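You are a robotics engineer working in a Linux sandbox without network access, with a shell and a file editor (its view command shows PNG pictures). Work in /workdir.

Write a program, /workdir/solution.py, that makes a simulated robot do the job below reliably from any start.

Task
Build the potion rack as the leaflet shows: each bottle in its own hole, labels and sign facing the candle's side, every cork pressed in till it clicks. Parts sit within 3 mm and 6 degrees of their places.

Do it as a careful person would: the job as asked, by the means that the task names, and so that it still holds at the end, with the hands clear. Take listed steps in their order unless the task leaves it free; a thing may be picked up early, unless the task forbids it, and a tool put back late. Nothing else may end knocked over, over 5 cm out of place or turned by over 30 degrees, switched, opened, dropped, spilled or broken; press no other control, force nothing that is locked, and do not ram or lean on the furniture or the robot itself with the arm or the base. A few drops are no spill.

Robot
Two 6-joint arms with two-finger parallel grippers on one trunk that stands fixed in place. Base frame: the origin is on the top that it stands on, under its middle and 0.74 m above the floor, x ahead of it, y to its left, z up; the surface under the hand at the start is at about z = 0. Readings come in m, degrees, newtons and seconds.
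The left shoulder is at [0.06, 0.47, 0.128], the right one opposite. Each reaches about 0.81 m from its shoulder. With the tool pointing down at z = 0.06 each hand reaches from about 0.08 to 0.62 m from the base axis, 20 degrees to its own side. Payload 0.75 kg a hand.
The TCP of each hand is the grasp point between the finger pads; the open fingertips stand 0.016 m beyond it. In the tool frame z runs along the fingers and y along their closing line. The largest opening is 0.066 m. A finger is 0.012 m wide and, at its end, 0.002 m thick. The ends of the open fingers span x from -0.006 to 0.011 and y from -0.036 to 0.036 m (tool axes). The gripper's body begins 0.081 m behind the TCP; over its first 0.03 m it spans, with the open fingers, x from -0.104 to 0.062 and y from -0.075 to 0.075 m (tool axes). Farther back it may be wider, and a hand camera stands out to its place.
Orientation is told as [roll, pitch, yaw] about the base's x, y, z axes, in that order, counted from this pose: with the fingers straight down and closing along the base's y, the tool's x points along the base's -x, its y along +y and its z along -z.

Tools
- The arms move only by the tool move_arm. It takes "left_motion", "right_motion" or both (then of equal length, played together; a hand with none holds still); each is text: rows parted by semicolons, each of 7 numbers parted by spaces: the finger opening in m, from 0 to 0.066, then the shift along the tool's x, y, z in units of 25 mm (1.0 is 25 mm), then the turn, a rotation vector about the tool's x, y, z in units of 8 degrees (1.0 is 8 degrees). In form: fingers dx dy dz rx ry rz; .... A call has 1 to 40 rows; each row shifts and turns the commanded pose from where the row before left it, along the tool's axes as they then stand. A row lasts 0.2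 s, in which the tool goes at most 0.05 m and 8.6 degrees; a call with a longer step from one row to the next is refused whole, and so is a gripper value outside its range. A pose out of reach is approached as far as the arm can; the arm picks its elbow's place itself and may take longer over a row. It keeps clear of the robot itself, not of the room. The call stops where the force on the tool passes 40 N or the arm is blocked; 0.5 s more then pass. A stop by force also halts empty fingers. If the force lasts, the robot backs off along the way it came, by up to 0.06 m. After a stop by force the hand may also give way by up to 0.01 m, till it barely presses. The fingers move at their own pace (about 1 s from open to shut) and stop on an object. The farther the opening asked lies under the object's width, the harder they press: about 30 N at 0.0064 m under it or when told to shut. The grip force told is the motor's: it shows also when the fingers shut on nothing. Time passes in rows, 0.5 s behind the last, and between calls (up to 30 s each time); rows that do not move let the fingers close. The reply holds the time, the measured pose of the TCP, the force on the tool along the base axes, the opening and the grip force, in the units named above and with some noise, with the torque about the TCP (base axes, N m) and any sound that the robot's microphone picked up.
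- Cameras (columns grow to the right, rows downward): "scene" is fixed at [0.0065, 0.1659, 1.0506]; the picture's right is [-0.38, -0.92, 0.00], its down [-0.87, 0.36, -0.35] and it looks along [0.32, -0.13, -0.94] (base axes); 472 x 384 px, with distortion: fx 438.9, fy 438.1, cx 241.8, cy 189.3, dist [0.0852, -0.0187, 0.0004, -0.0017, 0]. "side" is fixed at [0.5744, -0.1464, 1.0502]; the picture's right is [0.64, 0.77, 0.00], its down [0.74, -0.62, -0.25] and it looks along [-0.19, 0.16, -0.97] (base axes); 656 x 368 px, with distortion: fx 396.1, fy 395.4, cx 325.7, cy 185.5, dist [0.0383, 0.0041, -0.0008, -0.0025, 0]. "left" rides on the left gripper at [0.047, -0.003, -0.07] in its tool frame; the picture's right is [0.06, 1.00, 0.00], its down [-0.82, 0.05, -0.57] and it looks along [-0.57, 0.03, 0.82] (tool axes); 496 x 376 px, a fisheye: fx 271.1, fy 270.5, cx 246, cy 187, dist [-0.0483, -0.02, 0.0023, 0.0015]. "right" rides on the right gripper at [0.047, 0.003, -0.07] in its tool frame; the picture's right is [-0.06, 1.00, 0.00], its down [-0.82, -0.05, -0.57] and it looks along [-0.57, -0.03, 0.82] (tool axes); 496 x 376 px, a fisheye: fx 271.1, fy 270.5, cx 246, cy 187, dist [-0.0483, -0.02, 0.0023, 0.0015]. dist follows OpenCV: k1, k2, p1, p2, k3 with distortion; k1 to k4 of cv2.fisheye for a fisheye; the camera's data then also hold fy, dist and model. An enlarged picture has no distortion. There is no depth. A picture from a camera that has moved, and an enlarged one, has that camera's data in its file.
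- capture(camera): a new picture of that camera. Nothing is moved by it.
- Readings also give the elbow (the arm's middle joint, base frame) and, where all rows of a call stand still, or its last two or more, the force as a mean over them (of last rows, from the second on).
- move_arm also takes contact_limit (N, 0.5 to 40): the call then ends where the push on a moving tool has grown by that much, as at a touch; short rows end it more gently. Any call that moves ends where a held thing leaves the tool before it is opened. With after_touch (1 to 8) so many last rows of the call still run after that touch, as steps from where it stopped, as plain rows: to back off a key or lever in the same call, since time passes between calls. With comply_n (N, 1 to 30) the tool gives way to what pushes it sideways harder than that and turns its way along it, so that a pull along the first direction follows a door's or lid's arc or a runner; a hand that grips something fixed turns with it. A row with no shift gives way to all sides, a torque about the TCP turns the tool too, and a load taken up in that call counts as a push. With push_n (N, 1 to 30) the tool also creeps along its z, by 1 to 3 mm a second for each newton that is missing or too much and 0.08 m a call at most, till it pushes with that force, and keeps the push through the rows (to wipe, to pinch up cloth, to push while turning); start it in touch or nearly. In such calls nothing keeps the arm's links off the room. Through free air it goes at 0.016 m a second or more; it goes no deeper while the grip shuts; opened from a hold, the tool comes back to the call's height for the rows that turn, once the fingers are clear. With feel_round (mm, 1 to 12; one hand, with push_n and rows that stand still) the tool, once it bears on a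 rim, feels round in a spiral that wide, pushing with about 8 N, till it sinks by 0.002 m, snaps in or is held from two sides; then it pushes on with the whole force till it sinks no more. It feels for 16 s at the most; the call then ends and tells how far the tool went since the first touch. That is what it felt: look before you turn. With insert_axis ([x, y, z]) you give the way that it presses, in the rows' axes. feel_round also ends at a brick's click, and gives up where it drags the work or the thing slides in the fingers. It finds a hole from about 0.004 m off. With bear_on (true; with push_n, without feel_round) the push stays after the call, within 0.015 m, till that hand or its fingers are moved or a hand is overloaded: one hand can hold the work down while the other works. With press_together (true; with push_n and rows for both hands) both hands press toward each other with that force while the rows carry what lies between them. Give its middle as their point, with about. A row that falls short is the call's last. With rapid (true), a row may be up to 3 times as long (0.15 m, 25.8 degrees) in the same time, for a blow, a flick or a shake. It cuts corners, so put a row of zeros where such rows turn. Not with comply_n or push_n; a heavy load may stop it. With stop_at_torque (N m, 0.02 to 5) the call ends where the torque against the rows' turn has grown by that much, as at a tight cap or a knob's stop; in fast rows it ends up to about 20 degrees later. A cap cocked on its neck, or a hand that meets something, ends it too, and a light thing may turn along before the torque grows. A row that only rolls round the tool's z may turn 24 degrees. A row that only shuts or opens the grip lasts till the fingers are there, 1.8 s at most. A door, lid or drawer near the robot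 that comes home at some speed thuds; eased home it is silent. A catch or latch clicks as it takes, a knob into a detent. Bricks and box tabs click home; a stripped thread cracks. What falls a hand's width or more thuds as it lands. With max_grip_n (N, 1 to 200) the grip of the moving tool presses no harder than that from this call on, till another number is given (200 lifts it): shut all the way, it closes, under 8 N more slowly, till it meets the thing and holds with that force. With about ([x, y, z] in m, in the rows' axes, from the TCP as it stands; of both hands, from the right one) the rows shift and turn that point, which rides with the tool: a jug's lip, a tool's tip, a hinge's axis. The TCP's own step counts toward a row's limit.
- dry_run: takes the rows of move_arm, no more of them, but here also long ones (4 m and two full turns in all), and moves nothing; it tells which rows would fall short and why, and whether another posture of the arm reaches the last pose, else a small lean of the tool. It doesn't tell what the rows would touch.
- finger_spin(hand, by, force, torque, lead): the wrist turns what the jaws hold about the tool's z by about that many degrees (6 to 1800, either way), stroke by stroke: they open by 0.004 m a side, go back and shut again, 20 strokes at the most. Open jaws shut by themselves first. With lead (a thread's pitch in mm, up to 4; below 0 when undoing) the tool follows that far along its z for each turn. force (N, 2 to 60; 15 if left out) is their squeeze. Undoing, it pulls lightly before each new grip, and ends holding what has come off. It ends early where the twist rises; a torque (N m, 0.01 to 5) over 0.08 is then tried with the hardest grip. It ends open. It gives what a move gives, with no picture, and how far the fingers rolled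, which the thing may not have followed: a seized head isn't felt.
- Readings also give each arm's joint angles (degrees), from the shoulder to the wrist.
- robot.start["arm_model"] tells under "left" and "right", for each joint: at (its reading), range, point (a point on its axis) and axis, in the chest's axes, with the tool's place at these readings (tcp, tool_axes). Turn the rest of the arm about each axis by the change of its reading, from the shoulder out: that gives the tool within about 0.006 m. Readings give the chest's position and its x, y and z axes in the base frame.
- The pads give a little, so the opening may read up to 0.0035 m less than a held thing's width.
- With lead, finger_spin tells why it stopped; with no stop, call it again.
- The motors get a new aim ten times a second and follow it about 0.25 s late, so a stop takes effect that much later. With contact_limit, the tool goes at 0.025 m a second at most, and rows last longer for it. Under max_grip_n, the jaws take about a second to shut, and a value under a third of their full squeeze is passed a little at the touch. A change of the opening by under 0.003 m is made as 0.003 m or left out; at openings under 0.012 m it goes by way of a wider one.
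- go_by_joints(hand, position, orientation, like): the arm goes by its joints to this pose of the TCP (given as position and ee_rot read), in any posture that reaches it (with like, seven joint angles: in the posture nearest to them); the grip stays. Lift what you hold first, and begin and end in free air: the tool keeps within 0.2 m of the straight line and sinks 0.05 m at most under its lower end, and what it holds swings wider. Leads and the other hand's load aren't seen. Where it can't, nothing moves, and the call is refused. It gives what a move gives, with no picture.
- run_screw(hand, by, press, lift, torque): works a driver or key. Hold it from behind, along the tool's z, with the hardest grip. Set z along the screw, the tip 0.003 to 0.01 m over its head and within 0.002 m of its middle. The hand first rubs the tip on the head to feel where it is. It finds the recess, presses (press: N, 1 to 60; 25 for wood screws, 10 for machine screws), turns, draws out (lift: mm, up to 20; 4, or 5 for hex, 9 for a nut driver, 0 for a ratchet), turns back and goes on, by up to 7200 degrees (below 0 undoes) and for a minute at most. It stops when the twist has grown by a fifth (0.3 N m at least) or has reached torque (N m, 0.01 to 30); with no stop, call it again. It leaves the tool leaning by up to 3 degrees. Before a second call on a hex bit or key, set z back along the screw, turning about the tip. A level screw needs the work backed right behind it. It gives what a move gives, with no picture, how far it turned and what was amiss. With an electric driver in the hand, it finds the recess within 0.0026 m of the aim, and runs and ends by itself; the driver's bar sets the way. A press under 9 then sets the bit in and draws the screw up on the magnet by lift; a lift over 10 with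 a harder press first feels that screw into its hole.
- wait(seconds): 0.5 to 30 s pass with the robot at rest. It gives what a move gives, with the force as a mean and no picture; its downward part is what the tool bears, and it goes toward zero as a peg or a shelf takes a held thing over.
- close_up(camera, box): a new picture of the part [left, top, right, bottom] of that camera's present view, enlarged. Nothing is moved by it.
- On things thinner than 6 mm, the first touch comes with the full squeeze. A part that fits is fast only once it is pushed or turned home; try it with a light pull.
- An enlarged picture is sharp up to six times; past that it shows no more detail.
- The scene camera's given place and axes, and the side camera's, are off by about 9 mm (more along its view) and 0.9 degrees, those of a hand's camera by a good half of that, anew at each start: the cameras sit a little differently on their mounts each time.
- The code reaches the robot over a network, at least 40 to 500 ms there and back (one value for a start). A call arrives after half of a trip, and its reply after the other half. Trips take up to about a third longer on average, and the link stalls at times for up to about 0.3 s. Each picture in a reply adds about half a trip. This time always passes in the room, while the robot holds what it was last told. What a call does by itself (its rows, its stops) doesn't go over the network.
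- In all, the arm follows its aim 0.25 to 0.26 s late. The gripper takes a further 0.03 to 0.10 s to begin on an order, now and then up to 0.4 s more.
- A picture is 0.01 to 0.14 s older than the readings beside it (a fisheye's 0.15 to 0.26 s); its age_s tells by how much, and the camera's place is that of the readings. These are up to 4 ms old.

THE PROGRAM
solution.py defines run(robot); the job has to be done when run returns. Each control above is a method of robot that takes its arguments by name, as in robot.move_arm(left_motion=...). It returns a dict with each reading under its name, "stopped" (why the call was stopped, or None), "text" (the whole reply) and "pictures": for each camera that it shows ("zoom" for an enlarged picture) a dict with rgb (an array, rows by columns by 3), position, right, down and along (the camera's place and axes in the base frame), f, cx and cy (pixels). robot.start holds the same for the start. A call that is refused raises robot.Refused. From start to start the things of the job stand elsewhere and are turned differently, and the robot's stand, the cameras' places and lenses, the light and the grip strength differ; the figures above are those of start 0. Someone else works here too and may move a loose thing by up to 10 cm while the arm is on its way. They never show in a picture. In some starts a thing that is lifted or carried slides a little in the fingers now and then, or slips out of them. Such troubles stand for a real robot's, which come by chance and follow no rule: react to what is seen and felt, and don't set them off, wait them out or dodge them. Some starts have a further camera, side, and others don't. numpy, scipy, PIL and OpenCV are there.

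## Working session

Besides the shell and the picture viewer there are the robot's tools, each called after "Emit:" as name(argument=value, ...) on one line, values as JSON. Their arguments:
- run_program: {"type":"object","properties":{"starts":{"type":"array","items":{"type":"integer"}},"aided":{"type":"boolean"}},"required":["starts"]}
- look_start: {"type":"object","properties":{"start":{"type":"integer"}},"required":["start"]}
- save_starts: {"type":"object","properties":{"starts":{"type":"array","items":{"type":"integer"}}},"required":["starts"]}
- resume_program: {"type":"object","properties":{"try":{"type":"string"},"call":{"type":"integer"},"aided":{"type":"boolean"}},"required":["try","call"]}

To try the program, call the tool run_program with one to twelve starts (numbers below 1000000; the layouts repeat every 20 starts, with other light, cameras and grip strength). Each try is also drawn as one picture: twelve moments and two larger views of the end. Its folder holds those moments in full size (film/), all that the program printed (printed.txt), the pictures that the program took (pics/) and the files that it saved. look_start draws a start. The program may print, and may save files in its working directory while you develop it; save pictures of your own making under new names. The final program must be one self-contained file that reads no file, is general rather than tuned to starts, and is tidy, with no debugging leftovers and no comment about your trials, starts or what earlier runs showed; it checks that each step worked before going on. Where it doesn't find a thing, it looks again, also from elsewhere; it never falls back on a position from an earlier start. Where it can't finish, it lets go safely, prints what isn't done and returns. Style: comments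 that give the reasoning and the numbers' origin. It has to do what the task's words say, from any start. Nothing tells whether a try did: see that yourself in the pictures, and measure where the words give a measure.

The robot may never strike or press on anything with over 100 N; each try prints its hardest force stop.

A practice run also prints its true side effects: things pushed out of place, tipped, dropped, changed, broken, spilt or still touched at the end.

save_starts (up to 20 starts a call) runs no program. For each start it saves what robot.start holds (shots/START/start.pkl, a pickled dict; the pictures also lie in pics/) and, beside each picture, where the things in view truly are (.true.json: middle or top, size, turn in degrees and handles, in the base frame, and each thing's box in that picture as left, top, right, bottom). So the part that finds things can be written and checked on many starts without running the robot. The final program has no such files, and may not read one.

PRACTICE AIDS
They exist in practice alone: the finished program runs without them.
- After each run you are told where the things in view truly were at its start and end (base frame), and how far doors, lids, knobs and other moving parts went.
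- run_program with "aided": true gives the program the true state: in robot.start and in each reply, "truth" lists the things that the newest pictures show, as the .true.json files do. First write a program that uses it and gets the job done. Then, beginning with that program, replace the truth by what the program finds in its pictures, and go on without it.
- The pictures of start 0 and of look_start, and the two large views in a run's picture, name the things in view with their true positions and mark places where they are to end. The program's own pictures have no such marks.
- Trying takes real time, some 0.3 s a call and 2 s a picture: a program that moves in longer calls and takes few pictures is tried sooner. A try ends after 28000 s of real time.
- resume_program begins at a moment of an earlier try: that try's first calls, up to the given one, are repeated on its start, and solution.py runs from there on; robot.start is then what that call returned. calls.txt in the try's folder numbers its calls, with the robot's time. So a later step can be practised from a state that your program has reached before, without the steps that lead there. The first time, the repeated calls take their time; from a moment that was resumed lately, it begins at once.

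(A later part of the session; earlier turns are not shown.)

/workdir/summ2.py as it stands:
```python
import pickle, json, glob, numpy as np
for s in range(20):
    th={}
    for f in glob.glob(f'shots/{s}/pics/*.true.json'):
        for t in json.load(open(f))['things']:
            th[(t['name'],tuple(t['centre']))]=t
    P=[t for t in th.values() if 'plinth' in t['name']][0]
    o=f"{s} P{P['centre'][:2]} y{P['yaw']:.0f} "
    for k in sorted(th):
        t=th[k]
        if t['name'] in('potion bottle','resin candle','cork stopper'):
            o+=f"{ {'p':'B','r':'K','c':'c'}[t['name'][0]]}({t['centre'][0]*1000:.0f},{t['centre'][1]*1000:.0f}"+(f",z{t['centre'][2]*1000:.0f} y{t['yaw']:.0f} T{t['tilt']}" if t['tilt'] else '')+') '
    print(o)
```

```bash
cd /workdir && cat src/71_start.py src/72_plan.py src/73_search.py
```

```text
# ------------------------------------------------------------------ finding the kit and calibrating on it

KIT = (Shape().add(PLINTH).add(SHELF, SHELF_AT).add(BOARD, BOARD_AT).add(SIGN, SIGN_AT).add(END, END_AT[1])
       .add(END, END_AT[-1]).done())
# Looks at the kit for the left arm (the right one mirrors them), spread over the postures that the job needs: the
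# point looked at (from the plinth, m), the tool's yaw, pitch and roll (degrees), and the distance (m).
CALIBRATION_LOOKS = (
    (-0.035, 0.06, 0, -20, -10, 0.26), (-0.035, 0.06, 0, 0, -30, 0.28), (-0.035, 0.06, -60, -40, 0, 0.3),
    (-0.035, 0.06, -90, -20, 0, 0.28), (-0.035, 0.06, 80, 5, 0, 0.28), (-0.04, 0.0, 0, 10, 0, 0.2),
    (-0.04, 0.0, -150, -10, 10, 0.2), (0.09, 0.22, 20, -10, 0, 0.26), (0.09, 0.22, -130, -25, 0, 0.26),
    (-0.07, 0.17, -60, -25, 0, 0.25), (-0.06, 0.1, 130, -10, -15, 0.24))


def kit_in(view):
    """The plinth's pose as told by the orange shelf that lies before it, or None."""
    mask = cv2.morphologyEx(np.uint8(view.tone("orange") > 0.4), cv2.MORPH_CLOSE, np.ones((5, 5)))
    best = 0.06, None
    for contour in cv2.findContours(mask, cv2.RETR_EXTERNAL, cv2.CHAIN_APPROX_SIMPLE)[0]:
        (x, y), sides, angle = cv2.minAreaRect(np.float32(view.at_height(contour[:, 0], 0.02)[:, :2]))
        misfit = np.abs(np.sort(sides) - (0.054, 0.216)).sum()
        if misfit < best[0] and view.inside(contour, 2).all():
            yaw = (angle + 90 * (sides[0] > sides[1]) + 90) % 180 - 90
            best = misfit, pose(rot("z", yaw), (x, y, PLINTH_TOP + SHELF_AT[2, 3])) @ inv(SHELF_AT)
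    return best[1]


def look_pose(arm, plinth, x, y, yaw, pitch, roll, distance):
    R = plinth[:3, :3] @ rot("zyx", arm.sign * yaw, pitch, arm.sign * roll) @ DOWN
    return lifted(arm, arm.eye_on(apply(plinth, (x, arm.sign * y, 0)), R, distance, 8), 0.16)


def balance(arm, plinth):
    """Set the camera's white balance by the board's wood, and give a wide view with that balance."""
    view = arm.look()
    grid = list(itertools.product(np.linspace(-0.13, 0.1, 24), np.linspace(-0.28, 0.28, 40), [BOARD_AT[2, 3]]))
    pixels = view.project(apply(plinth, grid))
    colours = sample(view.picture["rgb"], pixels[view.inside(pixels)])
    arm.white = np.median(colours[colours[:, 0] >= np.percentile(colours[:, 0] - colours[:, 2], 30) + colours[:, 2]],
                          axis=0) / BOARD_RGB
    return arm.look()


def find_kit(bench, arm):
    """A wide view with the kit in it, and the plinth's pose there. The search begins in the middle of the stretch
    that both hands reach."""
    near = shift(0.31, -0.02, PLINTH_TOP) if bench.plinth is None else bench.plinth
    for x, y in ((0, 0), (0, -0.07), (0, 0.09), (0.07, 0), (-0.07, 0)):
        bench.travel(arm, look_pose(arm, shift(x, y) @ near, -0.05, 0.02, 0, -10, -12, 0.29))
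        view = balance(arm, shift(x, y) @ near)
        for red in (1, 1.06, 0.94):
            seen = kit_in(View(view.picture, view.T, arm.white * (red, 1, 1)))
            if seen is not None and distance_between(seen, near) < 0.25:
                view = balance(arm, seen)
                fit = locate(KIT, seen, spread(3, 15), [view], [fingers_in(view)])
                if fit.support > 0.6 and fit.count > 120:
                    return view, fit.T
    raise Failure("the kit is not to be seen")


def calibrate(bench):
    """The readings are off by millimetres and degrees, so each arm first learns its errors from its own camera."""
    calibration = None
    for arm in bench.arms:
        view, seen = find_kit(bench, arm)
        yaw = math.degrees(math.atan2(seen[1, 0], seen[0, 0]))
        calibration = calibration or Calibration(bench.arms, pose(rot("z", yaw), (*seen[:2, 3], PLINTH_TOP)))
        bench.lay_out(calibration.plinth(calibration.x))
        good = [calibration.sight(arm, view, KIT, view.q, [fingers_in(view)], seen)]
        openings = [0.066, 0.03]
        for look in CALIBRATION_LOOKS:
            bench.lay_out(calibration.plinth(calibration.x))
            T = look_pose(arm, bench.plinth, *look)
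            if math.isinf(arm.strain(T)) or bench.obstacles(None).hand(raised(T, -0.06), 0.066) < 0:
                print('   skip', look)
                continue
            bench.travel(arm, T)
            if openings:
                arm.fingers(openings[0])
                view = arm.look(arm.T[:3, 3], 0.045)
                view.T = view.mount
                if calibration.sight(arm, view, fingers_shape(arm.opening), None, least=0.9):
                    openings.pop(0)
                arm.fingers(0.066)
            view = arm.look()
            start = None if sum(good) > 3 else kit_in(view)
            good.append(calibration.sight(arm, view, KIT, view.q, [fingers_in(view), bench.fixed[0]], start))
        if sum(good) < 5 or 0.066 in openings:
            raise Failure(f"the {arm.side} camera gives too few clear views of the kit")
    bench.lay_out(calibration.plinth(calibration.x))
    return calibration

# ------------------------------------------------------------------ choosing hand and grasp

Hold = collections.namedtuple("Hold", "cost T opening")     # T is the part's pose, with the yaw chosen if it is round
Move = collections.namedtuple("Move", "arm grasp start end")


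def posture_cost(arm, T):
    """Prefers a tool that points down, on an arm that is well inside its limits."""
    return arm.strain(T) + (1 + T[..., 2, 2]) * 6


def standoff(part, grasp):
    """How far back along the tool's z the fingertips are clear of the part, with 2 cm to spare."""
    points = apply(inv(grasp.T), part.kind.skin)
    return 0.036 - points[np.abs(points[:, 0]) < 0.035, 2].min()


class Stand:
    """A part at one pose: what it costs each hand to hold it there with each grasp. The part leaves or comes
    upright by rise, and the hand along its own z."""

    def __init__(self, bench, part, T, rise=0.03, obstacles=None):
        self.part, self.rise, self.known = part, rise, {}
        self.obstacles = obstacles or bench.obstacles(None, part)
        self.poses, self.rough = T @ part.kind.turns, {}
        tools = self.poses @ np.array([g.T for g in part.kind.grasps])[:, None]
        # A round part rolls away unless the fingers close on it level.
        uneven = np.abs(tools[..., 2, 1]) * 10 * part.kind.round
        for arm in bench.arms:
            reach = np.maximum(arm.strain(shift(z=rise) @ tools), arm.strain(tools @ shift(z=-0.05)))
            self.rough[arm] = posture_cost(arm, tools) + 0.3 * reach + uneven

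    def least(self, arm):
        """For each grasp, the cost if nothing were in the way."""
        return self.rough[arm].min(1)

    def hold(self, arm, index):
        if (arm, index) not in self.known:
            grasp, best = self.part.kind.grasps[index], Hold(math.inf, None, None)
            for k in np.argsort(self.rough[arm][index]):
                for play in (16 * MM, 9 * MM):
                    cost, tool = self.rough[arm][index, k] + 0.5 * (play < 0.01), self.poses[k] @ grasp.T
                    if cost < best.cost:
                        opening = min(grasp.width + play, 0.066)
                        best = min(best, Hold(cost + self.crowding(tool, grasp, opening), self.poses[k], opening),
                                   key=lambda h: h.cost)
            self.known[arm, index] = best
        return self.known[arm, index]

    def crowding(self, tool, grasp, opening):
        back, least = standoff(self.part, grasp), math.inf
        for T in (tool, tool @ shift(z=-back / 2), tool @ shift(z=-back), raised(tool, self.rise)):
            least = min(least, self.obstacles.hand(T, opening))
            if least < 0:
                return math.inf
        return 3 * ramp(least, 5 * MM, 0) ** 2


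def best_move(arms, start, end, limit=math.inf):
    """The cheapest way to carry a part from one stand to another in one grasp, as (cost, move)."""
    best, all_grasps = (limit, None), start.part.kind.grasps
    options = [(a + b + g.cost, i, arm) for arm in arms
               for i, (a, b, g) in enumerate(zip(start.least(arm), end.least(arm), all_grasps))]
    for least, i, arm in sorted(options, key=lambda option: option[0]):
        if least >= best[0]:
            break
        if start.hold(arm, i).cost < best[0]:
            cost = start.hold(arm, i).cost + end.hold(arm, i).cost + all_grasps[i].cost
            if cost < best[0]:
                best = cost, Move(arm, all_grasps[i], start.hold(arm, i), end.hold(arm, i))
    return best

# ------------------------------------------------------------------ finding the loose parts

def covered(view, things):
    """Which pixels show one of these things."""
    mask = np.zeros(view.size[::-1], np.uint8)
    for points in (apply(T, corners) for shape, T in things for corners in shape.corners):
        a, b = (points[k] for k in np.triu_indices(len(points), 1))
        to_a, to_b = view.depth(a) - 0.02, view.depth(b) - 0.02         # cut off what is behind the camera
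        cut = to_a * to_b < 0
        points = np.r_[points[view.depth(points) > 0.02], a[cut] + (b - a)[cut] * (to_a[cut] / (to_a - to_b)[cut])[:, None]]
        if len(points) > 2:
            cv2.fillConvexPoly(mask, cv2.convexHull(np.int32(view.project(points).clip(-3e4, 3e4))), 1)
    return mask


def corners_in(view, free, per_mm):
    """How densely edges of several directions meet. The wood's grain and the board's rim run one way only."""
    colour = cv2.GaussianBlur(view.colour, (0, 0), 1.2)
    gx, gy = (cv2.Sobel(colour, cv2.CV_32F, *order) / 8 / (colour[..., :1] + 25) for order in ((1, 0), (0, 1)))
    strength = np.sqrt(np.sum(gx * gx + gy * gy, 2)) + 1e-6
    weight = ramp(strength, 0.01, 0.025) / strength ** 2 * free
    xx, xy, yy = (cv2.GaussianBlur(np.sum(a * b, 2) * weight, (0, 0), 8 * per_mm) for a, b in ((gx, gx), (gx, gy), (gy, gy)))
    return (xx + yy) / 2 - np.hypot((xx - yy) / 2, xy)


def cues(view, kind, known):
    """Pixels, off the known things, where a part of this kind may have its mark; the clearest first."""
    wide = view.f * MM / view.depth(view.at_height(view.size / 2, 0.02))
    view, per_mm = view.reduced(min(1, 2 / wide)), min(wide, 2)
    free = cv2.distanceTransform(1 - covered(view, known), cv2.DIST_L2, 3) > 4 * per_mm
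    if kind is CORK_KIND:       # it has much the colour of the wood
        maps = [corners_in(view, free, per_mm)]
    else:
        maps = [cv2.GaussianBlur(view.tone(tone) * free, (0, 0), kind.mark.size * per_mm) for tone in kind.mark.tones]
    strength = np.max(maps, 0)
    peaks = (strength == cv2.dilate(strength, np.ones((int(25 * per_mm),) * 2))) & (strength > 0.05)
    rows, columns = np.nonzero(peaks)
    return np.c_[columns, rows][np.argsort(-strength[peaks])][:12] * wide / per_mm


def resting(bench, kind, R, view, pixel):
    """The pose, turned as R, at which a part rests on what is under it and has its mark at that pixel."""
    height = -((kind.shape.points - kind.mark.point) @ R[2]).min()
    height += bench.ground(view.at_height(pixel, height + BOARD_TOP) + R @ (kind.shape.middle - kind.mark.point))
    return pose(R, view.at_height(pixel, height) - R @ kind.mark.point)


def merit(fit, kind):
    """The length of silhouette (mm) that was found, less about half of all that was looked for, so that a small
    outline doesn't win by fitting a detail of a large one; and less for the part's colour left just outside it."""
    if not fit.outlines:
        return -math.inf
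    view, stray = fit.outlines[0].view, 0
    if kind is not CORK_KIND:
        per_mm = view.f * MM / view.depth(fit.T[:3, 3])
        outside = cv2.distanceTransform(1 - covered(view, [(kind.shape, fit.T)]), cv2.DIST_L2, 3) / per_mm
        tone = max((view.tone(tone) for tone in kind.mark.tones), key=lambda tone: tone[outside == 0].sum())
        stray = min(tone[(outside > 1.5) & (outside < 12)].sum() / per_mm ** 2 / 3, 30)
    return (fit.score - 0.45) * fit.outlines[0].length / MM - stray


def recognise(bench, view, pixel, kind, screens):
    """The best fit of a kind of part, standing or lying in any way, with its mark near a pixel. It is sought in a
    reduced picture, where edges are caught from farther off."""
    point, fits = view.at_height(pixel, 0.03), []
    rim, scale = bench.off_rim(point), 55 * view.depth(point) / (view.f * kind.shape.radius)
    small = view.reduced(min(scale, 1))
    sideways = [0.8 * kind.mark.size] * 2
    cov = spread([1.5, 1.5, 5], sideways + [1]) if rim is None else spread([4, 4, 5], sideways + [2.5])
    for rest, lean in itertools.product(kind.rests, [0] if rim is None else [0, 14, 22]):
        if not lean or rest[0][2, 2] > 0.9:     # standing with one side on the board, it leans outward
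            tilt = turn(np.cross(EZ, rim) * math.radians(lean)) if lean else UPRIGHT
            starts = [resting(bench, kind, tilt @ R, view, pixel) for R in rest]
            fits.append(locate(kind.shape, starts[0], cov, [small], screens, starts, 5))
            if abs(rest[0][2, 2]) < 0.1:        # a lying thing looks much the same end for end
                middle = fits[-1].T @ shift(z=0.41 * kind.shape.points[:, 2].max())
                flipped = pose(rot("z", 180) @ middle[:3, :3], middle[:3, 3]) @ inv(middle) @ fits[-1].T
                fits.append(Fit(kind.shape, flipped, cov, [small], screens))
    fits = [Fit(kind.shape, resting(bench, kind, fit.T[:3, :3], view, view.project(apply(fit.T, kind.mark.point))),
                cov, [view], screens, fit.T, 3) for fit in fits]
    return max(fits, key=lambda fit: merit(fit, kind))


def tone_of(view, kind, T, screens):
    """Which of its kind's colours a part has, or None. Glare and mirrored wood count for no colour."""
    mask = covered(view, [(kind.shape, T)]) > covered(view, screens)
    shares = [view.tone(tone)[mask].sum() / max(mask.sum(), 1) for tone in kind.mark.tones] + [0]
    print('   tone', kind.name, np.round(shares, 2))
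    second, best = np.argsort(shares)[-2:]
    return kind.mark.tones[best] if shares[best] > kind.mark.share + 2.5 * shares[second] else None


def lettering(view, T, screens):
    """For each quarter turn of a bottle's pose, 1 if that puts the label on its -x face, -1 if that face is plain
    and 0 if it can't be seen. A label's letters lie 34 to 42 mm up; plain faces measure under 0.03, labels over 0.1."""
    y, z = np.meshgrid(np.linspace(-10, 10, 61), np.linspace(34, 42, 17))
    light, votes = np.log(view.colour[..., 0] + 10), []
    for quarter in QUARTERS:
        points = apply(T @ quarter, np.dstack([0 * y - 15, y, z]) * MM)
        pixels, facing = view.project(points), unit(points[8, 30] - view.T[:3, 3]) @ (T @ quarter)[:3, 0]
        if facing < 0.2 or not view.inside(pixels).all() or unseen(view, points[::4, ::6].reshape(-1, 3), screens).any():
            votes.append(0)
        else:
            face = sample(light, pixels)
            strokes = np.percentile(np.abs(face[:, 2:] - face[:, :-2]), 75)
            print('   strokes', round(facing, 2), round(strokes, 3))
            votes.append(int(strokes > 0.08) - int(strokes < 0.045))
    return np.array(votes)


def shown(fit):
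    """The share of a fitted shape's silhouette that its view shows."""
    whole = fit.outlines and Outline(fit.outlines[0].view.widened(), fit.shape, fit.T).length
    return whole and fit.outlines[0].length / whole


def inspect(bench, kind, T):
    """Take a closer look, from up to three sides, at what seemed a part at T, and enter it if it is a missing one."""
    middle, sights = apply(T, kind.shape.middle), []
    for _ in range(3):
        vantage = bench.vantage(middle, 0.2 + 2 * kind.shape.radius, (20, 32), lambda sight: -crowded(sight, sights))
        if vantage is None:
            return
        arm, sight = bench.stand_at(vantage)
        view = arm.look([middle], kind.shape.radius + 0.02)
        screens, pixel = bench.screens(arm, view), view.project(apply(T, kind.mark.point))
        seeds = [pixel] + sorted(cues(view, kind, screens), key=lambda cue: np.linalg.norm(cue - pixel))[:1]
        fit = max((recognise(bench, view, seed, kind, screens) for seed in seeds), key=lambda fit: merit(fit, kind))
        tone = tone_of(view, kind, fit.T, screens)
        snap(fit, 'inspect ' + kind.name, view)
        print('   inspect', kind.name, tone, round(fit.score, 2), round(shown(fit), 2), (apply(fit.T, kind.shape.middle) * 1000).round(1), round(tilt_of(fit.T)))
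        if fit.score > 0.63 and merit(fit, kind) > 12 and shown(fit) > 0.75 and tone:
            for part in bench.missing():
                if part.kind is kind and part.colour in (None, tone):
                    part.T, part.votes = fit.T, lettering(view, fit.T, screens) if part.colour else None
                    break
            return
        if fit.score < 0.5 and not tone:
            return
        sights.append(sight)
        if fit.score > 0.6:
            T, middle = fit.T, apply(fit.T, kind.shape.middle)


def crowded(sight, sights):
    """A cost for looking again from much the same side."""
    return sum(3 * ramp(sight @ other, 0.7, 1) for other in sights)


def search(bench, near):
    """Look over the table, outward from a point, till no part is missing; then anew from other angles."""
    grid = apply(bench.plinth, list(itertools.product(np.arange(-11, 12) * 0.03, np.arange(-16, 17) * 0.03, [0.005])))
    grid = grid[[bench.obstacles(None).clearance(point[None]) > 0 for point in grid]]
    for slants in ((15, 25), (32, 40), (4, 20)):
        todo = grid
        while bench.missing() and len(todo):
            apart = np.linalg.norm(todo[:, None] - todo, axis=2)
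            pick = np.argmax(ramp(apart, 0.15, 0.05) @ np.exp(-np.linalg.norm(todo - near, axis=1) / 0.2))
            point, seen = todo[pick], apart[pick] < 0.035
            vantage = bench.vantage(point, 0.36, slants)
            if vantage:
                arm, _ = bench.stand_at(vantage)
                view = arm.look([point], 0.17)
                screens = bench.screens(arm, view)
                seen |= view.inside(view.project(todo), 45) & ~unseen(view, todo, screens, 0.012)
                print('tile', arm.side, (point * 1000).round(), seen.sum(), len(todo))
                snap(None, 'tile', view)
                for kind, T in sightings(bench, view, screens):
                    if kind in [part.kind for part in bench.missing()] and bench.is_vacant(apply(T, kind.shape.middle)):
                        inspect(bench, kind, T)
            todo = todo[~seen]
    if bench.missing():
        raise Failure("not to be found: " + ", ".join(part.name for part in bench.missing()))


def sightings(bench, view, screens):
    """What looks like a missing part in a wide view, as (kind, pose). Corks come last, since much looks like one."""
    found = []
    for kind in sorted({part.kind for part in bench.missing()}, key=lambda kind: -kind.shape.radius):
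        for pixel in cues(view, kind, screens + bench.fixed[:-1] + [(k.shape, T) for k, T in found]):
            others = screens + [(k.shape, T) for k, T in found]
            if not sample(covered(view, others), [pixel])[0]:
                fit = recognise(bench, view, pixel, kind, others)
                if fit.score > 0.55 and merit(fit, kind) > 10 and tone_of(view, kind, fit.T, screens):
                    found.append((kind, fit.T))
    return found


def read_label(bench, part):
    """Look at a bottle's faces till the label shows or three of them are plain, and turn its pose to suit."""
    sights = []
    while len(sights) < 5 and not part.label_known():
        unknown = np.array([(part.T @ quarter)[:3, 0] for quarter in QUARTERS])[part.votes == 0]
        vantage = bench.vantage(part.middle, 0.25, (25, 35, 45), lambda sight: (
            6 * ramp(unknown @ sight, 0.2, 0.33).sum() or -math.inf) - crowded(sight, sights), part)
        if vantage is None:
            break
        arm, sight = bench.stand_at(vantage)
        sights.append(sight)
        view = refind(bench, arm, part)[0]
        part.votes = part.votes + lettering(view, part.T, bench.screens(arm, view, part))
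    if part.label_known():
        quarter = part.votes.argmax()
        part.T, part.votes = part.T @ QUARTERS[quarter], np.roll(part.votes, -quarter)


def refind(bench, arm, part):
    """Measure anew where a loose part is. If it isn't there any more, it counts as missing."""
    views = pictures_of(arm, apply(part.T, part.shape.points), 0.012)
    fit = locate(part.shape, part.T, spread([1.5, 1.5, 2.5], [3, 3, 1.5]), views, bench.screens(arm, views[0], part))
    snap(fit, 'pre ' + part.name, views[0])
    print('   pre', part.name, round(fit.support, 2), round(fit.score, 2), fit.count, fmt(gap(fit.T, part.T)))
    if fit.score < 0.5 or fit.count < 30:
        part.lose()
        raise Failure("the " + part.name + " is not where it was")
    part.T = fit.T
    return views
```

```bash
cd /workdir && cat src/75_hands.py dev/hooks.py dev/e6.py dev/e10.py dev/lib.py dev/ed.py ov.py mont.py
```

```text
# ------------------------------------------------------------------ picking up and setting in

WRIGGLES = [pose(rot("z", 2)), shift(y=2 * MM), shift(x=2 * MM), pose(rot("x", 2)), pose(rot("z", 4))]


def must(stopped):
    if stopped:
        raise Failure(stopped)


def pictures_of(arm, points, margin):
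    """One enlarged picture of the points, or one of each end if they spread far along the rack."""
    y = points[:, 1] - points[:, 1].mean()
    groups = [points[y < -0.04], points[y > 0.04]] if np.ptp(y) > 0.18 else [points]
    return [arm.look(group, margin) for group in groups]


def squared(hold, grasp):
    """A part's pose in the tool frame, once the flat pads have drawn it to their middle and turned it to face them."""
    G = hold @ grasp.T @ shift(*PINCH)
    return pose(turn(np.cross(G[:3, 1], EY)) @ G[:3, :3], G[:3, 3] * (1, 0, 1)) @ inv(G) @ hold


def measure_hold(bench, arm, views):
    """Find how the part sits in the fingers. Between the pads it can slide and swivel, but hardly turn otherwise."""
    part, T, pinch = arm.held, arm.T @ squared(arm.hold, arm.grasp), arm.T @ shift(*PINCH)
    cov, screens = about(spread([0.25, 3, 0.2], [2, 0.3, 2]), pinch, T), bench.screens(arm, views[0], part)
    fit = locate(part.shape, T, cov, views, screens)
    if fit.support < 0.8:
        slid = [pinch @ pose(rot("y", lean), EZ * z * MM) @ inv(pinch) @ T
                for lean in (0, -12, 12, -25, 25) for z in (0, -4, 4, -8, 8, -13, 13)]
        fit = max(fit, locate(part.shape, T, cov, views, screens, slid, 5), key=lambda fit: fit.score)
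    snap(fit, 'hold ' + part.name)
    print('   hold', part.name, round(fit.support, 2), round(fit.score, 2), fmt(gap(inv(arm.T) @ fit.T, inv(arm.T) @ T)), arm.opening)
    arm.hold = inv(arm.T) @ fit.T
    return fit


def look_at_hold(bench, arm):
    return measure_hold(bench, arm, pictures_of(arm, apply(arm.T @ arm.hold, arm.held.shape.points), 0.006))


def measure_place(bench, arm, views):
    """Where the held part's place lies as this arm sees it now: from the rack as a whole, then from the parts that
    take it, which have some play."""
    part, placed = arm.held, [p for p in bench.parts if p.placed]
    rack = Shape().add(PLINTH)
    for p in placed:
        rack.add(p.shape, p.place)
    screens = bench.screens(arm, views[0], *placed)
    fit = locate(rack.done(), bench.plinth, spread(0.35, 1.5), views, screens)
    snap(fit, 'rack ' + part.name)
    print('   rack', round(fit.support, 2), fmt(gap(fit.T, bench.plinth)), fmt(np.sqrt(np.diag(fit.cov))))
    goal, offsets = fit.T @ part.place, []
    for host in part.hosts:
        T = fit.T @ host.place
        others = screens + [(p.shape, fit.T @ p.place) for p in placed if p is not host]
        own = Fit(host.shape, T, spread([1.0 if host.kind is END_KIND else 0.3, 0.3, 0.3], 0.5), views, others)
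        mouth = EZ * (goal[2, 3] + part.kind.entry - T[2, 3])
        snap(own, 'host ' + host.name)
        print('   host', host.name, round(own.support, 2), (1000 * (apply(own.T, mouth) - apply(T, mouth))).round(2))
        offsets.append((apply(own.T, mouth) - apply(T, mouth)) * (own.support > 0.6))
    return fit.T, shift(*np.mean(offsets or [np.zeros(3)], axis=0)) @ goal


def pick(bench, move, part):
    arm, grasp = move.arm, move.grasp
    part.T, back = move.start.T, standoff(part, grasp)
    arm.grip = move.start.opening
    bench.travel(arm, part.T @ grasp.T @ shift(z=-back))
    refind(bench, arm, part)
    T = part.T @ grasp.T
    must(arm.move(T @ shift(z=0.012 - back)))
    must(arm.move(T, 0.008))
    e = gap(arm.T, T)
    arm.steer(PINCH, apply(T, PINCH), 1.2 * MM, 1.2 * MM)
    print('   at grasp', fmt(e), arm.count, fmt(gap(arm.T, T)))
    arm.fingers(0)
    if abs(arm.opening - grasp.width + 1.0 * MM) > 2.6 * MM:
        raise Failure("the fingers missed the " + part.name)
    arm.held, arm.grasp, arm.hold = part, grasp, squared(inv(arm.T) @ part.T, grasp)
    must(arm.move(raised(arm.T, 0.035), 0.008))
    look_at_hold(bench, arm)


def sight_place(bench, arm, yaw):
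    part = arm.held
    mouth = raised(bench.plinth @ part.place, part.kind.entry)
    near = part.shape.points[part.shape.points[:, 2] < 0.012]
    views = pictures_of(arm, np.r_[apply(arm.T @ arm.hold, part.shape.points), apply(mouth, near)], 0.015)
    measure_hold(bench, arm, views)
    return measure_place(bench, arm, views + [arm.look(apply(bench.plinth, PLINTH.points), 0.01)])[1] @ yaw


def try_mouth(arm, mouth, depth):
    """Lower the held part by the shoulder alone, which keeps it on a known arc, till it is that deep in the mouth
    of its place. The arm yields about 1 mm a newton, so giving up when it lags by 5 mm keeps the touch light. A part
    that is caught a little way in is wriggled, since pulling it out would lift what it is caught in."""
    tip = arm.hold[:3, 3]
    q = arm.joints_for(mouth @ inv(arm.hold)) + (0, 1.2, 0, 0, 0, 0)
    must(arm.drive([arm.q + (q - arm.q) * t for t in (0.25, 0.5, 0.75, 1)]))
    arm.line_up(tip, mouth[:3, 3], 0.4 * MM, 2.5 * MM)
    lever, log, wriggles = np.linalg.norm(arm.joint_steps(tip, mouth[:3, 3])[1][:, 1]), [], list(WRIGGLES)
    while True:
        log.append(fmt(gap(arm.T @ arm.hold, mouth))[3:].round(1))
        lag = arm.q[1] + arm.trail[0, 1] - arm.backward(arm.aim)[1]
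        sunk = mouth[2, 3] - apply(arm.T, tip)[2]
        if sunk > depth or (lag * lever > 5 * MM and (sunk < 0.9 * MM or not wriggles)):
            print('      try', arm.count, sunk > depth, *log, arm.force)
            return sunk > depth
        if lag * lever > 5 * MM:
            pivot, aim = shift(*apply(arm.aim, tip)), arm.aim
            aside = pivot @ wriggles.pop(0) @ inv(pivot) @ aim
            log.append('w')
            must(arm.play([aside, aside, blend(aim, aside, -1), blend(aim, aside, -1), aim]))
        else:
            must(arm.push_joints([0, -3 * MM / lever, 0, 0, 0, 0], 2))


def thread(bench, arm, yaw):
    """Get the held part into the mouth of its place; gives the place as this arm sees it."""
    part = arm.held
    foot = part.shape.points[part.shape.points[:, 2] < 0.5 * MM]
    for looks in range(5):
        goal = sight_place(bench, arm, yaw)
        mouth = raised(goal, part.kind.entry)
        for x, y in np.array([(0, 0), (0, -0.6), (0, 0.6)]) * MM:
            if try_mouth(arm, shift(x, y) @ mouth, 4.5 * MM):
                look_at_hold(bench, arm)
                print('   in', fmt(gap(arm.T @ arm.hold, mouth)))
                if apply(arm.T @ arm.hold, foot)[:, 2].max() < mouth[2, 3] - 2.5 * MM:
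                    return goal
                break
        must(arm.move(raised(mouth, 0.028) @ inv(arm.hold), 0.006))
    raise Failure("the " + part.name + " does not go in")


def set_in(bench, move, part):
    arm, yaw = move.arm, inv(bench.plinth @ part.place) @ move.end.T
    bench.travel(arm, raised(move.end.T, part.kind.entry + 0.028) @ inv(arm.hold))
    goal = thread(bench, arm, yaw)
    must(arm.move(goal @ inv(arm.hold), 0.005, free=False))
    print('   down', fmt(gap(arm.T @ arm.hold, goal)), arm.force)
    arm.steer(PINCH, apply(goal @ inv(arm.hold), PINCH), 0.8 * MM, 2 * MM)
    print('   down', arm.count, fmt(gap(arm.T @ arm.hold, goal)), arm.force)
    let_go(arm, move.end.opening, standoff(part, move.grasp))
    part.T, part.placed = bench.plinth @ part.place, True


def let_go(arm, opening, back):
    arm.fingers(opening)
    arm.held = None
    must(arm.move(arm.T @ shift(z=-back), 0.008))
import pickle, os, time
np.set_printoptions(precision=3,suppress=True,linewidth=200)
import builtins
_LOGF=open('log.txt','w')
def print(*a,**k): builtins.print(*a,**k,file=_LOGF,flush=True)
def say(*a): builtins.print(*a); print(*a)
def fmt(d): return np.r_[np.degrees(d[:3]),d[3:]*1000].round(2)
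class Spy:
    def __init__(s,robot,n=0): s.r=robot; s.n=n; s.start=robot.start; s.Refused=robot.Refused; s.truth={}; s.last=robot.start
    def __getattr__(s,name):
        def call(**k):
            r=getattr(s.r,name)(**k); s.n+=1; s.last=r
            if r.get('stopped'): print('   [%d] STOP %s'%(s.n,r['stopped'][:150]))
            snd=[l for l in r['text'].split('\n') if 'sound' in l or 'heard' in l]
            if snd: print('   [%d]'%s.n,snd)
            return r
        return call
SPY=[None]; FITS=[]
def draw(view,fits,label=''):
    im=np.clip(view.rgb,0,255).astype('u1').copy()
    for f in fits:
        k=0
        for o in f.outlines:
            if o.view is view:
                for p,ok in zip(view.project(apply(f.T,o.local)),f.found[k:k+len(o)]):
                    cv2.circle(im,tuple((p*8).astype(int).tolist()),7,(0,255,0) if ok else (255,0,255),-1,cv2.LINE_AA,3)
            k+=len(o)
    cv2.putText(im,label,(4,16),0,.55,(255,255,0),1,cv2.LINE_AA)
    return im
def snap(fit,label,view=None):
    os.makedirs('ov',exist_ok=True); FITS.append(0)
    v=view or (fit.outlines[0].view if fit.outlines else None)
    if v is not None: cv2.imwrite('ov/%03d_%s.jpg'%(SPY[0].n,label.replace(' ','_')),draw(v,[fit] if fit else [],'%d %s %.2f'%(SPY[0].n,label,fit.support if fit else 0))[...,::-1])
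def truth(name,near=None):
    tr=[t for t in (SPY[0].last.get('truth') or []) if name in t['name']]
    if near is not None: tr=sorted(tr,key=lambda t:np.linalg.norm(np.array(t['centre'])-near))[:1]
    return [(t['centre'],t['yaw'],t['tilt']) for t in tr]
def state_of(b):
    return dict(n=SPY[0].n,plinth=b.plinth,arms=[{k:(v.name if k=='held' and v is not None else v) for k,v in a.__dict__.items() if k not in('robot','calibration')} for a in b.arms],
        parts=[{k:v for k,v in p.__dict__.items() if k not in('kind','shape','hosts','place')} for p in b.parts],extra=getattr(b,'extra',None))
def checkpoint(b,name):
    pickle.dump(state_of(b),open('ck_%s.pkl'%name,'wb')); print('CHECKPOINT',name,'call',SPY[0].n)
def restore(robot,path):
    S=pickle.load(open(path,'rb')); SPY[0]=robot=Spy(robot,S['n']); b=Bench.__new__(Bench); b.lay_out(S['plinth']); b.arms=[]; b.extra=S['extra']
    for p,d in zip(b.parts,S['parts']): p.__dict__.update(d)
    for d in S['arms']:
        a=Arm.__new__(Arm); a.__dict__.update(d); a.robot=robot; a.held=([p for p in b.parts if p.name==d['held']]+[None])[0]; b.arms.append(a)
    return b
def part(b,name): return [p for p in b.parts if p.name==name][0]
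def aided_start(robot,cols=('green','purple','red','blue')):
    SPY[0]=robot=Spy(robot); b=Bench(robot); tr=robot.start['truth']; c=[t for t in tr if 'plinth' in t['name']][0]['centre']; P=shift(c[0],c[1],.021); b.lay_out(P)
    cols=iter(cols); corks=iter([p for p in b.parts if p.kind is CORK_KIND])
    for t in tr:
        T=pose(rot('z',t['yaw']+90),t['centre'][:2]+[t['foot_top_z'][0]]) if 'yaw' in t else None
        if 'bottle' in t['name']: part(b,next(cols)+' bottle').T=T
        if 'cork' in t['name']: next(corks).T=T
        if 'candle' in t['name']: part(b,'candle').T=T
    FIX=Shape().add(PLINTH).add(SHELF,SHELF_AT).add(BOARD,BOARD_AT).add(SIGN,SIGN_AT).add(END,END_AT[1]).add(END,END_AT[-1]).done()
    for a in b.arms: a.sync(); b.go(a,a.home)
    for a in b.arms:
        s=a.sign; C=Calibration(a); a.fingers(.03); f=C.sight(a.look(apply(a.T,[[0,0,0.0]]),0.04),fingers_shape(a.opening),np.eye(4),True); a.fingers(.066)
        for x,y,yaw,t,roll,d in((-.035,.06,0,20,-10,.26),(-.035,.06,0,0,-30,.28),(-.035,.06,-60,40,0,.3),(-.035,.06,-90,20,0,.28),(-.035,.06,80,-5,0,.28),(.1,.24,20,10,0,.3),(-.1,.26,-30,0,0,.33)):
            b.travel(a,a.eye_on(apply(P,(x,s*y,0)),rot('zyx',s*yaw,-t,s*roll)@DOWN,d,8)); f=C.sight(a.look(),FIX,P); print(round(f.support,2),end=' ')
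    print(); return b
def plan1(b,p):
    t=time.time(); c,m=best_move(b.arms,Stand(b,p,p.T),Stand(b,p,b.plinth@p.place,p.kind.entry+.028)); print(p.name,'plan',round(c,2),m and (m.arm.side,Rotation.from_matrix(m.grasp.T[:3,:3]@DOWN).as_euler('ZYX',degrees=True).round(),m.start.opening,m.end.opening),round(time.time()-t,2)); return m
def said(a): return ' | '.join(l for l in a.reply['text'].split('\n') if not re.match(r'(clock|left_|right_|chest)',l))[:300]
import re
def check(b,a,p):
    v=pictures_of(a,apply(p.T,p.shape.points),.02); placed=[x for x in b.parts if x.placed and x is not p]; rack=Shape().add(PLINTH)
    for x in placed: rack.add(x.shape,x.place)
    r=locate(rack.done(),b.plinth,spread(.5,2.5),v,b.screens(a,v[0],*placed)); T=r.T@p.place
    f=locate(p.shape,T,spread(2,1.5),v,b.screens(a,v[0],p)); snap(f,'check '+p.name); print('   CHECK',p.name,round(r.support,2),round(f.support,2),fmt(gap(f.T,T)),fmt(np.sqrt(np.diag(f.cov))))
_locate=locate; LOG=[]
def _name(s):
    for n,x in dict(PLINTH=PLINTH,SHELF=SHELF,END=END,SIGN=SIGN,CORK=CORK,CANDLE=CANDLE,BOARD=BOARD,BOTTLE=BOTTLE).items():
        if s is x: return n
    return s.__dict__
def locate(shape,guess,cov,views,others=(),starts=None,keep=3):
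    f=_locate(shape,guess,cov,views,others,starts,keep)
    if not isinstance(_name(shape),str) and len(shape.edges)>2000 or shape is KIT: return f
    os.makedirs('log',exist_ok=True); LOG.append(0); import sys
    pickle.dump(dict(n=SPY[0].n,by=sys._getframe(1).f_code.co_name,shape=_name(shape),guess=guess,cov=cov,views=[(v.picture,v.T,v.white,v.scale) for v in views],others=[(_name(s),T) for s,T in others],starts=starts,keep=keep,T=f.T,support=f.support),open('log/%04d_%03d.pkl'%(len(LOG),SPY[0].n),'wb'))
    return f

def profiled(f):
    def run(robot):
        import cProfile,pstats; p=cProfile.Profile()
        try: p.runcall(f,robot)
        finally: pstats.Stats(p,stream=open('prof.txt','w')).sort_stats('cumtime').print_stats(45)
    return run

def guarded(f):
    def run(robot):
        import traceback
        try: f(robot)
        except Exception as e:
            print(traceback.format_exc()); say('CRASH',repr(e)[:200],[(x.name,x.lineno) for x in traceback.extract_tb(e.__traceback__)[-4:]])
    return run
def run(robot):
    b=restore(robot,'/workdir/runs/039_start16/ck_found.pkl')
    for p in b.parts[:4]:
        m=plan1(b,p); pick(b,m,p); set_in(b,m,p); check(b,m.arm,p); checkpoint(b,p.name.replace(' ','_'))
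    ck=b.parts[7:11]
    for p in ck: print(p.T[:3,3])
    k=np.argmax([p.T[1,3]*p.T[2,2] for p in ck]); ck[0].T,ck[k].T=ck[k].T,ck[0].T
    p=ck[0]; m=plan1(b,p); pick(b,m,p)
    arm=m.arm; yaw=inv(b.plinth@p.place)@m.end.T
    b.travel(arm, raised(m.end.T, p.kind.entry + 0.028) @ inv(arm.hold))
    goal=sight_place(b,arm,yaw); b.extra=goal; checkpoint(b,'cork1h')
    mouth=raised(goal,p.kind.entry); print(try_mouth(arm,mouth,4.5*MM)); look_at_hold(b,arm); checkpoint(b,'cork1m')
    lever=np.linalg.norm(arm.joint_steps(arm.hold[:3,3],mouth[:3,3])[1][:,1])
    for i in range(12):
        s=arm.push_joints([0,-3*MM/lever,0,0,0,0],2); print(i,fmt(gap(arm.T@arm.hold,goal)),arm.force,arm.opening,said(arm))
        if i%3==2: look_at_hold(b,arm)
        if s or 'click' in arm.reply['text']: break
    look_at_hold(b,arm); print(fmt(gap(arm.T@arm.hold,goal)))
def compare(b,tr,M):
    out=[]
    for p in b.parts:
        if p.kind in(BOTTLE_KIND,CORK_KIND,CANDLE_KIND) and p.T is not None:
            c=[t for t in tr if p.kind.name in t['name']]
            if not c: continue
            t=min(c,key=lambda t:np.linalg.norm(apply(M,t['centre'])-p.middle)); e=np.linalg.norm(apply(M,t['centre'])-p.middle)*1000
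            s='%s %.1f t%d/%d'%(p.name[:2],e,round(tilt_of(p.T)),t['tilt'])
            if p.colour: s+=' y%d'%((np.degrees(np.arctan2(p.T[1,0],p.T[0,0]))-t['yaw']-90+180)%360-180)+('' if p.label_known() else '?')
            out.append(s)
    return '; '.join(out)
def run(robot):
    SPY[0]=robot=Spy(robot); b=Bench(robot); t0=time.time()
    for a in b.arms: a.sync(); b.go(a,a.home)
    C=calibrate(b); checkpoint(b,'cal'); t1=time.time()
    search(b,b.plinth[:3,3]); t2=time.time()
    for p in b.parts:
        if p.colour: read_label(b,p)
    checkpoint(b,'found'); say('t',round(t1-t0),round(t2-t1),round(time.time()-t2),'calls',robot.n)
    import json,glob
    s=int(os.getcwd().split('start')[-1])%20; tr={}
    for f in glob.glob('/workdir/shots/%d/pics/*.true.json'%s):
        t=json.load(open(f)); t=t if isinstance(t,list) else t.get('things',t)
        for x in t: tr[x['name'],tuple(x['centre'])]=x
    tr=list(tr.values()); c=[t for t in tr if 'plinth' in t['name']][0]['centre']; say(compare(b,tr,b.plinth@inv(shift(c[0],c[1],.021))))
import glob,pickle,json,sys,os
sys.path.insert(0,'/workdir')
import numpy as np
np.set_printoptions(precision=4,suppress=True,linewidth=200)
for _f in sorted(glob.glob('/workdir/src/*.py')): exec(compile(open(_f).read(),_f,'exec'))
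from mont import mont
def campose(c): return pose(np.array([c['right'],c['down'],c['along']]).T,c['position'])
def draw(view,fits,scale=1):
    im=np.clip(view.rgb,0,255).astype('u1').copy()
    if scale!=1: im=cv2.resize(im,None,fx=scale,fy=scale,interpolation=cv2.INTER_CUBIC)
    for f in fits:
        k=0
        for o in f.outlines:
            if o.view is view:
                for p,ok in zip(view.project(apply(f.T,o.local)),f.found[k:k+len(o)]):
                    cv2.circle(im,tuple(((p+.5)*scale*8-4).astype(int).tolist()),8,(0,255,0) if ok else (255,0,255),-1,cv2.LINE_AA,3)
            k+=len(o)
    return im
class FakeRobot:
    def __init__(s,start): s.start=start
def mkview(arm,q,opening,pic):
    v=View(pic,arm.model(q)@arm.mount(),arm.white); v.q,v.opening,v.mount,v.picture=q,opening,arm.mount(),pic; return v
def fmt(d): return np.r_[np.degrees(d[:3]),d[3:]*1000].round(2)
def loadpic(f):
    from PIL import Image
    d=json.load(open(f.replace('.png','.json'))); d['rgb']=np.array(Image.open(f).convert('RGB')); return d
def loadarm(ck,i):
    S=pickle.load(open(ck,'rb')); a=Arm.__new__(Arm); a.__dict__.update(S['arms'][i]); return a,S
def _shape(n):
    if isinstance(n,str): return BOTTLE if n in COLOURS else globals()[n]
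    s=Shape(); s.__dict__.update(n); return s
def loadlog(run,pred=lambda d:True):
    out=[]
    for f in sorted(glob.glob('/workdir/runs/%s*/log/*.pkl'%run)):
        d=pickle.load(open(f,'rb')); d['name']=d['shape'] if isinstance(d['shape'],str) else 'other'
        if pred(d):
            d['shape']=_shape(d['shape']); d['views']=[View(*v) for v in d['views']]; d['others']=[(_shape(n),T) for n,T in d['others']]; out.append(d)
    return out
def unpk(t):
    v=View(*t[:4]); v.opening,v.mount,v.side=t[4:7]; return v
def loadsurvey(pat):
    d=pickle.load(open(sorted(glob.glob('/workdir/runs/%s/survey.pkl'%pat))[-1],'rb')); d['tiles']=[(p,unpk(t)) for p,t in d['tiles']]; d['zooms']=[(p,unpk(t)) for p,t in d['zooms']]; return d
def u8(v): return np.clip(v.rgb,0,255).astype('u1')
def sub(f,a,b,n=1):
    f='/workdir/'+f; s=open(f).read(); assert a in s,(f,a[:80]); open(f,'w').write(s.replace(a,b) if n==0 else s.replace(a,b,n))
def cut(f,a,b,new):
    """replace from marker a up to (not including) marker b (None = end)"""
    f='/workdir/'+f; s=open(f).read(); i=s.index(a); j=len(s) if b is None else s.index(b,i+1); open(f,'w').write(s[:i]+new+s[j:])
import sys,glob
from mont import mont
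d=sorted(glob.glob('/workdir/runs/%s*'%sys.argv[1]))[-1]
import re
fs=[f for f in sorted(glob.glob(d+'/ov/*.jpg'),key=lambda f:int(f.split('/')[-1].split('_')[0])) if len(sys.argv)<5 or re.search(sys.argv[4],f.split('/')[-1])]
if len(sys.argv)>5: fs=eval('fs[%s]'%sys.argv[5])
print(len(fs)); mont(fs,'/workdir/pics/m.png',int(sys.argv[2]),float(sys.argv[3]),['']*len(fs))
import sys
from PIL import Image, ImageDraw
def mont(files,out,cols=3,scale=1.0,labels=None):
    ims=[Image.open(f).convert('RGB') if isinstance(f,str) else Image.fromarray(f) for f in files]
    ims=[i.resize((int(i.width*scale),int(i.height*scale)),Image.LANCZOS) for i in ims]
    w=max(i.width for i in ims);h=max(i.height for i in ims)
    W=Image.new('RGB',(w*min(cols,len(ims)),h*((len(ims)+cols-1)//cols)))
    for k,i in enumerate(ims):
        t=labels[k] if labels else (files[k].split('/')[-1] if isinstance(files[k],str) else str(k))
        ImageDraw.Draw(i).text((3,3),t,fill=(255,255,0))
        W.paste(i,((k%cols)*w,(k//cols)*h))
    W.save(out)
if __name__=='__main__':
    mont(sys.argv[4:],sys.argv[1],int(sys.argv[2]),float(sys.argv[3]))
```

```bash
cd /workdir && cat runs/043_start16/log.txt | cut -c1-400 | head -60; python summ2.py | cut -c1-330
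```

```text
right end plan 0.0 ('right', array([0., 0., 0.]), 0.022, 0.022) 0.01
   pre right end 0.84 0.72 136 [-0.05 -0.29  0.23 -0.61 -0.15 -0.01]
   at grasp [-0.41  0.24  0.19 -1.49  0.49 -1.31] 14 [-0.24 -0.28  0.27 -0.58 -0.06  0.28]
   hold right end 0.85 0.71 [ 0.01  1.35  0.04  1.01  0.17 -5.49] 0.0048
   hold right end 0.82 0.65 [-0.04  0.15  0.02  0.01  0.11  0.18] 0.0048
   rack 0.99 [-0.16 -0.11  0.04 -0.18 -0.22  0.03] [0.11 0.26 0.06 0.08 0.08 0.21]
      try 20 False [0.5 0.9 3.6] [0.7 0.8 3.6] [1.  0.8 3.6] [-5.6 -4.3 11. ]
      try 1 False [1.  0.7 3.5] [0.5 0.4 3.4] [0.4 0.6 3.3] [0.5 0.6 3.3] [0.4 0.8 3.3] [-2.2 -2.  11.6]
      try 18 False [0.2 0.9 2.2] [-5.9 -1.1 14. ]
   hold right end 0.75 0.55 [ 0.1  -2.2  -0.01 -4.09 -0.25  6.45] 0.0048
   rack 0.99 [-0.25 -0.17  0.04  0.34  0.62  0.12] [0.11 0.26 0.05 0.07 0.1  0.2 ]
      try 8 True [0.5 0.2 1. ] [ 0.9 -0.5  0.3] [ 0.3 -1.1 -2.1] [-0.1 -1.  -4. ] [-1.6 -1.4 -9.3] [-1.5 -0.9  0.8]
   hold right end 0.58 0.5 [ 0.03  0.82  0.    1.54  0.13 -6.33] 0.0048
   in [-0.35  1.59 -0.04 -3.12 -0.94 -3.36]
   down [ 0.25  0.05 -0.12  1.09  0.62  3.37] [2.7 2.7 7.7]
   down 15 [ 0.17 -0.96  0.31  1.31  0.75  2.09] [ 4.7  0.9 30.7]
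   CHECK right end 0.99 0.7 [-0.05 -0.2   0.04 -0.44  0.24  0.25] [0.1  0.22 0.23 0.24 0.17 0.62]
Traceback (most recent call last):
  File "solution.py", line 1785, in run
    try: f(robot)
         ~^^^^^^^
  File "solution.py", line 1793, in run
    m=plan1(b,p); pick(b,m,p); set_in(b,m,p); check(b,m.arm,p); checkpoint(b,p.name.replace(' ','_'))
                                                                ~~~~~~~~~~^^^^^^^^^^^^^^^^^^^^^^^^^^^
  File "solution.py", line 1731, in checkpoint
    pickle.dump(state_of(b),open('ck_%s.pkl'%name,'wb')); print('CHECKPOINT',name,'call',SPY[0].n)
    ~~~~~~~~~~~^^^^^^^^^^^^^^^^^^^^^^^^^^^^^^^^^^^^^^^^^
_pickle.PicklingError: Can't pickle <class '<run_path>.Grasp'>: import of module '<run_path>' failed

CRASH PicklingError("Can't pickle <class '<run_path>.Grasp'>: import of module '<run_path>' failed") [('run', 1785), ('run', 1793), ('checkpoint', 1731)]
0 P[0.335, -0.015] y-90 c(171,-88) c(219,-275) c(305,-228) c(374,200) B(211,-394) B(264,260) B(486,-163) B(574,299) K(563,-291) 
1 P[0.335, -0.015] y-90 c(166,-18) c(285,156) c(437,-94) c(454,-268) B(109,-123) B(357,-336) B(471,232) B(599,247) K(460,-378,z8 y-180 T90) 
2 P[0.285, -0.065] y-90 c(205,262) c(255,87) c(353,-188) c(444,-321) B(92,-140) B(277,-384) B(407,130) B(545,264) K(343,-345) 
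3 P[0.335, -0.015] y-90 c(105,49) c(394,-287) c(421,-83) c(421,191) B(316,-231) B(512,-405) B(580,322) B(591,251) K(469,-185) 
4 P[0.335, -0.065] y-90 c(334,-223) c(398,-366) c(419,298) c(572,226) B(231,-435,z15 y-136 T90) B(236,254) B(295,-388) B(314,290,z36 y29 T19) K(339,-305) 
5 P[0.335, -0.015] y-90 c(149,-90) c(512,309) c(519,-262) c(577,-267) B(155,-353,z15 y108 T90) B(276,282) B(414,-147) B(489,204) K(405,-270) 
6 P[0.335, -0.015] y-90 c(268,-148) c(352,240) c(402,234) c(423,-163) B(144,225,z15 y75 T90) B(258,-310) B(495,233) B(587,-270) K(553,-368) 
7 P[0.335, -0.015] y-90 c(125,-102) c(272,133) c(406,-111) c(558,299) B(285,-192) B(384,239) B(393,160) B(394,-314) K(269,-331) 
8 P[0.335, -0.015] y-90 c(273,252) c(286,375) c(307,-314) c(484,-215) B(131,251,z15 y-8 T90) B(244,-264) B(244,147) B(351,-165) K(194,-209) 
9 P[0.285, -0.065] y-90 c(313,-216) c(346,-246) c(356,239) c(492,304) B(96,-126) B(169,121) B(222,120) B(331,-297) K(402,-223) 
10 P[0.335, -0.065] y-90 c(170,-173) c(195,113) c(389,-355) c(411,110) B(124,34) B(296,201) B(384,-262) B(448,-207) K(343,-310) 
11 P[0.335, -0.015] y-90 c(170,50) c(215,-178) c(225,-283) c(419,202) B(284,159) B(331,-252) B(567,264) B(572,-320) K(571,-267) 
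12 P[0.285, -0.065] y-90 c(171,-228) c(304,94) c(345,-307) c(404,200) B(166,-379) B(208,-280) B(223,308,z15 y-36 T90) B(299,322,z16 y-102 T87) K(357,-247) 
13 P[0.335, -0.015] y-90 c(151,57) c(242,257) c(454,-334) c(547,-260) B(300,202) B(416,240) B(430,-162) B(568,-319) K(250,-304) 
14 P[0.335, -0.015] y-90 c(133,-340) c(181,-251) c(215,128) c(576,248) B(147,-211,z15 y29 T90) B(361,304) B(369,143) B(420,-118) K(394,-325) 
15 P[0.335, -0.015] y-90 c(214,-231) c(230,168) c(303,137) c(377,-337) B(106,-95) B(133,84) B(315,364,z15 y-121 T90) B(512,-384) K(423,-104) 
16 P[0.335, -0.015] y-90 c(197,-332) c(351,354,z10 y-100 T180) c(452,241) c(497,-382) B(246,-391) B(283,253) B(418,-256) B(541,271) K(285,-205) 
17 P[0.335, -0.015] y-90 c(127,104) c(331,297) c(453,-273) c(496,-259) B(83,-252) B(379,-288) B(392,178) B(395,294) K(244,-319) 
18 P[0.335, -0.015] y-90 c(327,-171) c(407,122) c(460,-275) c(474,307) B(369,180) B(397,-221) B(591,322) B(592,-313) K(217,-201) 
19 P[0.285, -0.065] y-90 c(163,121) c(245,-228) c(372,-313) c(392,174) B(264,-364) B(293,-233) B(351,245) B(391,310,z15 y128 T90) K(361,-439,z10 y-1 T87) 
```

View /workdir/start0/pics/000_side.png

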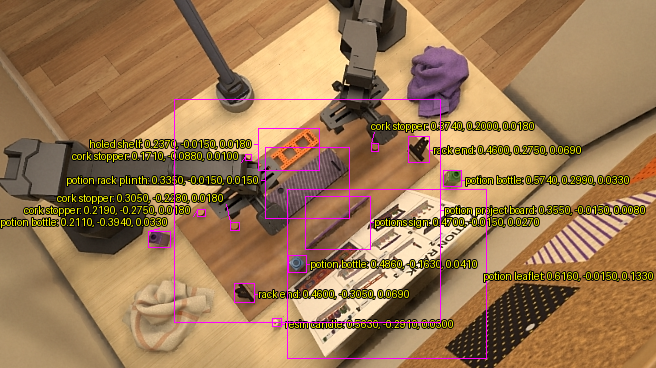

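```bash
cd /workdir && ls runs/043_start16/ov && python ov.py 043 2 0.9 'hold'
```

```text
136_pre_right_end.jpg
155_hold_right_end.jpg
157_hold_right_end.jpg
158_rack_right_end.jpg
208_hold_right_end.jpg
209_rack_right_end.jpg
223_hold_right_end.jpg
243_check_right_end.jpg
4
```

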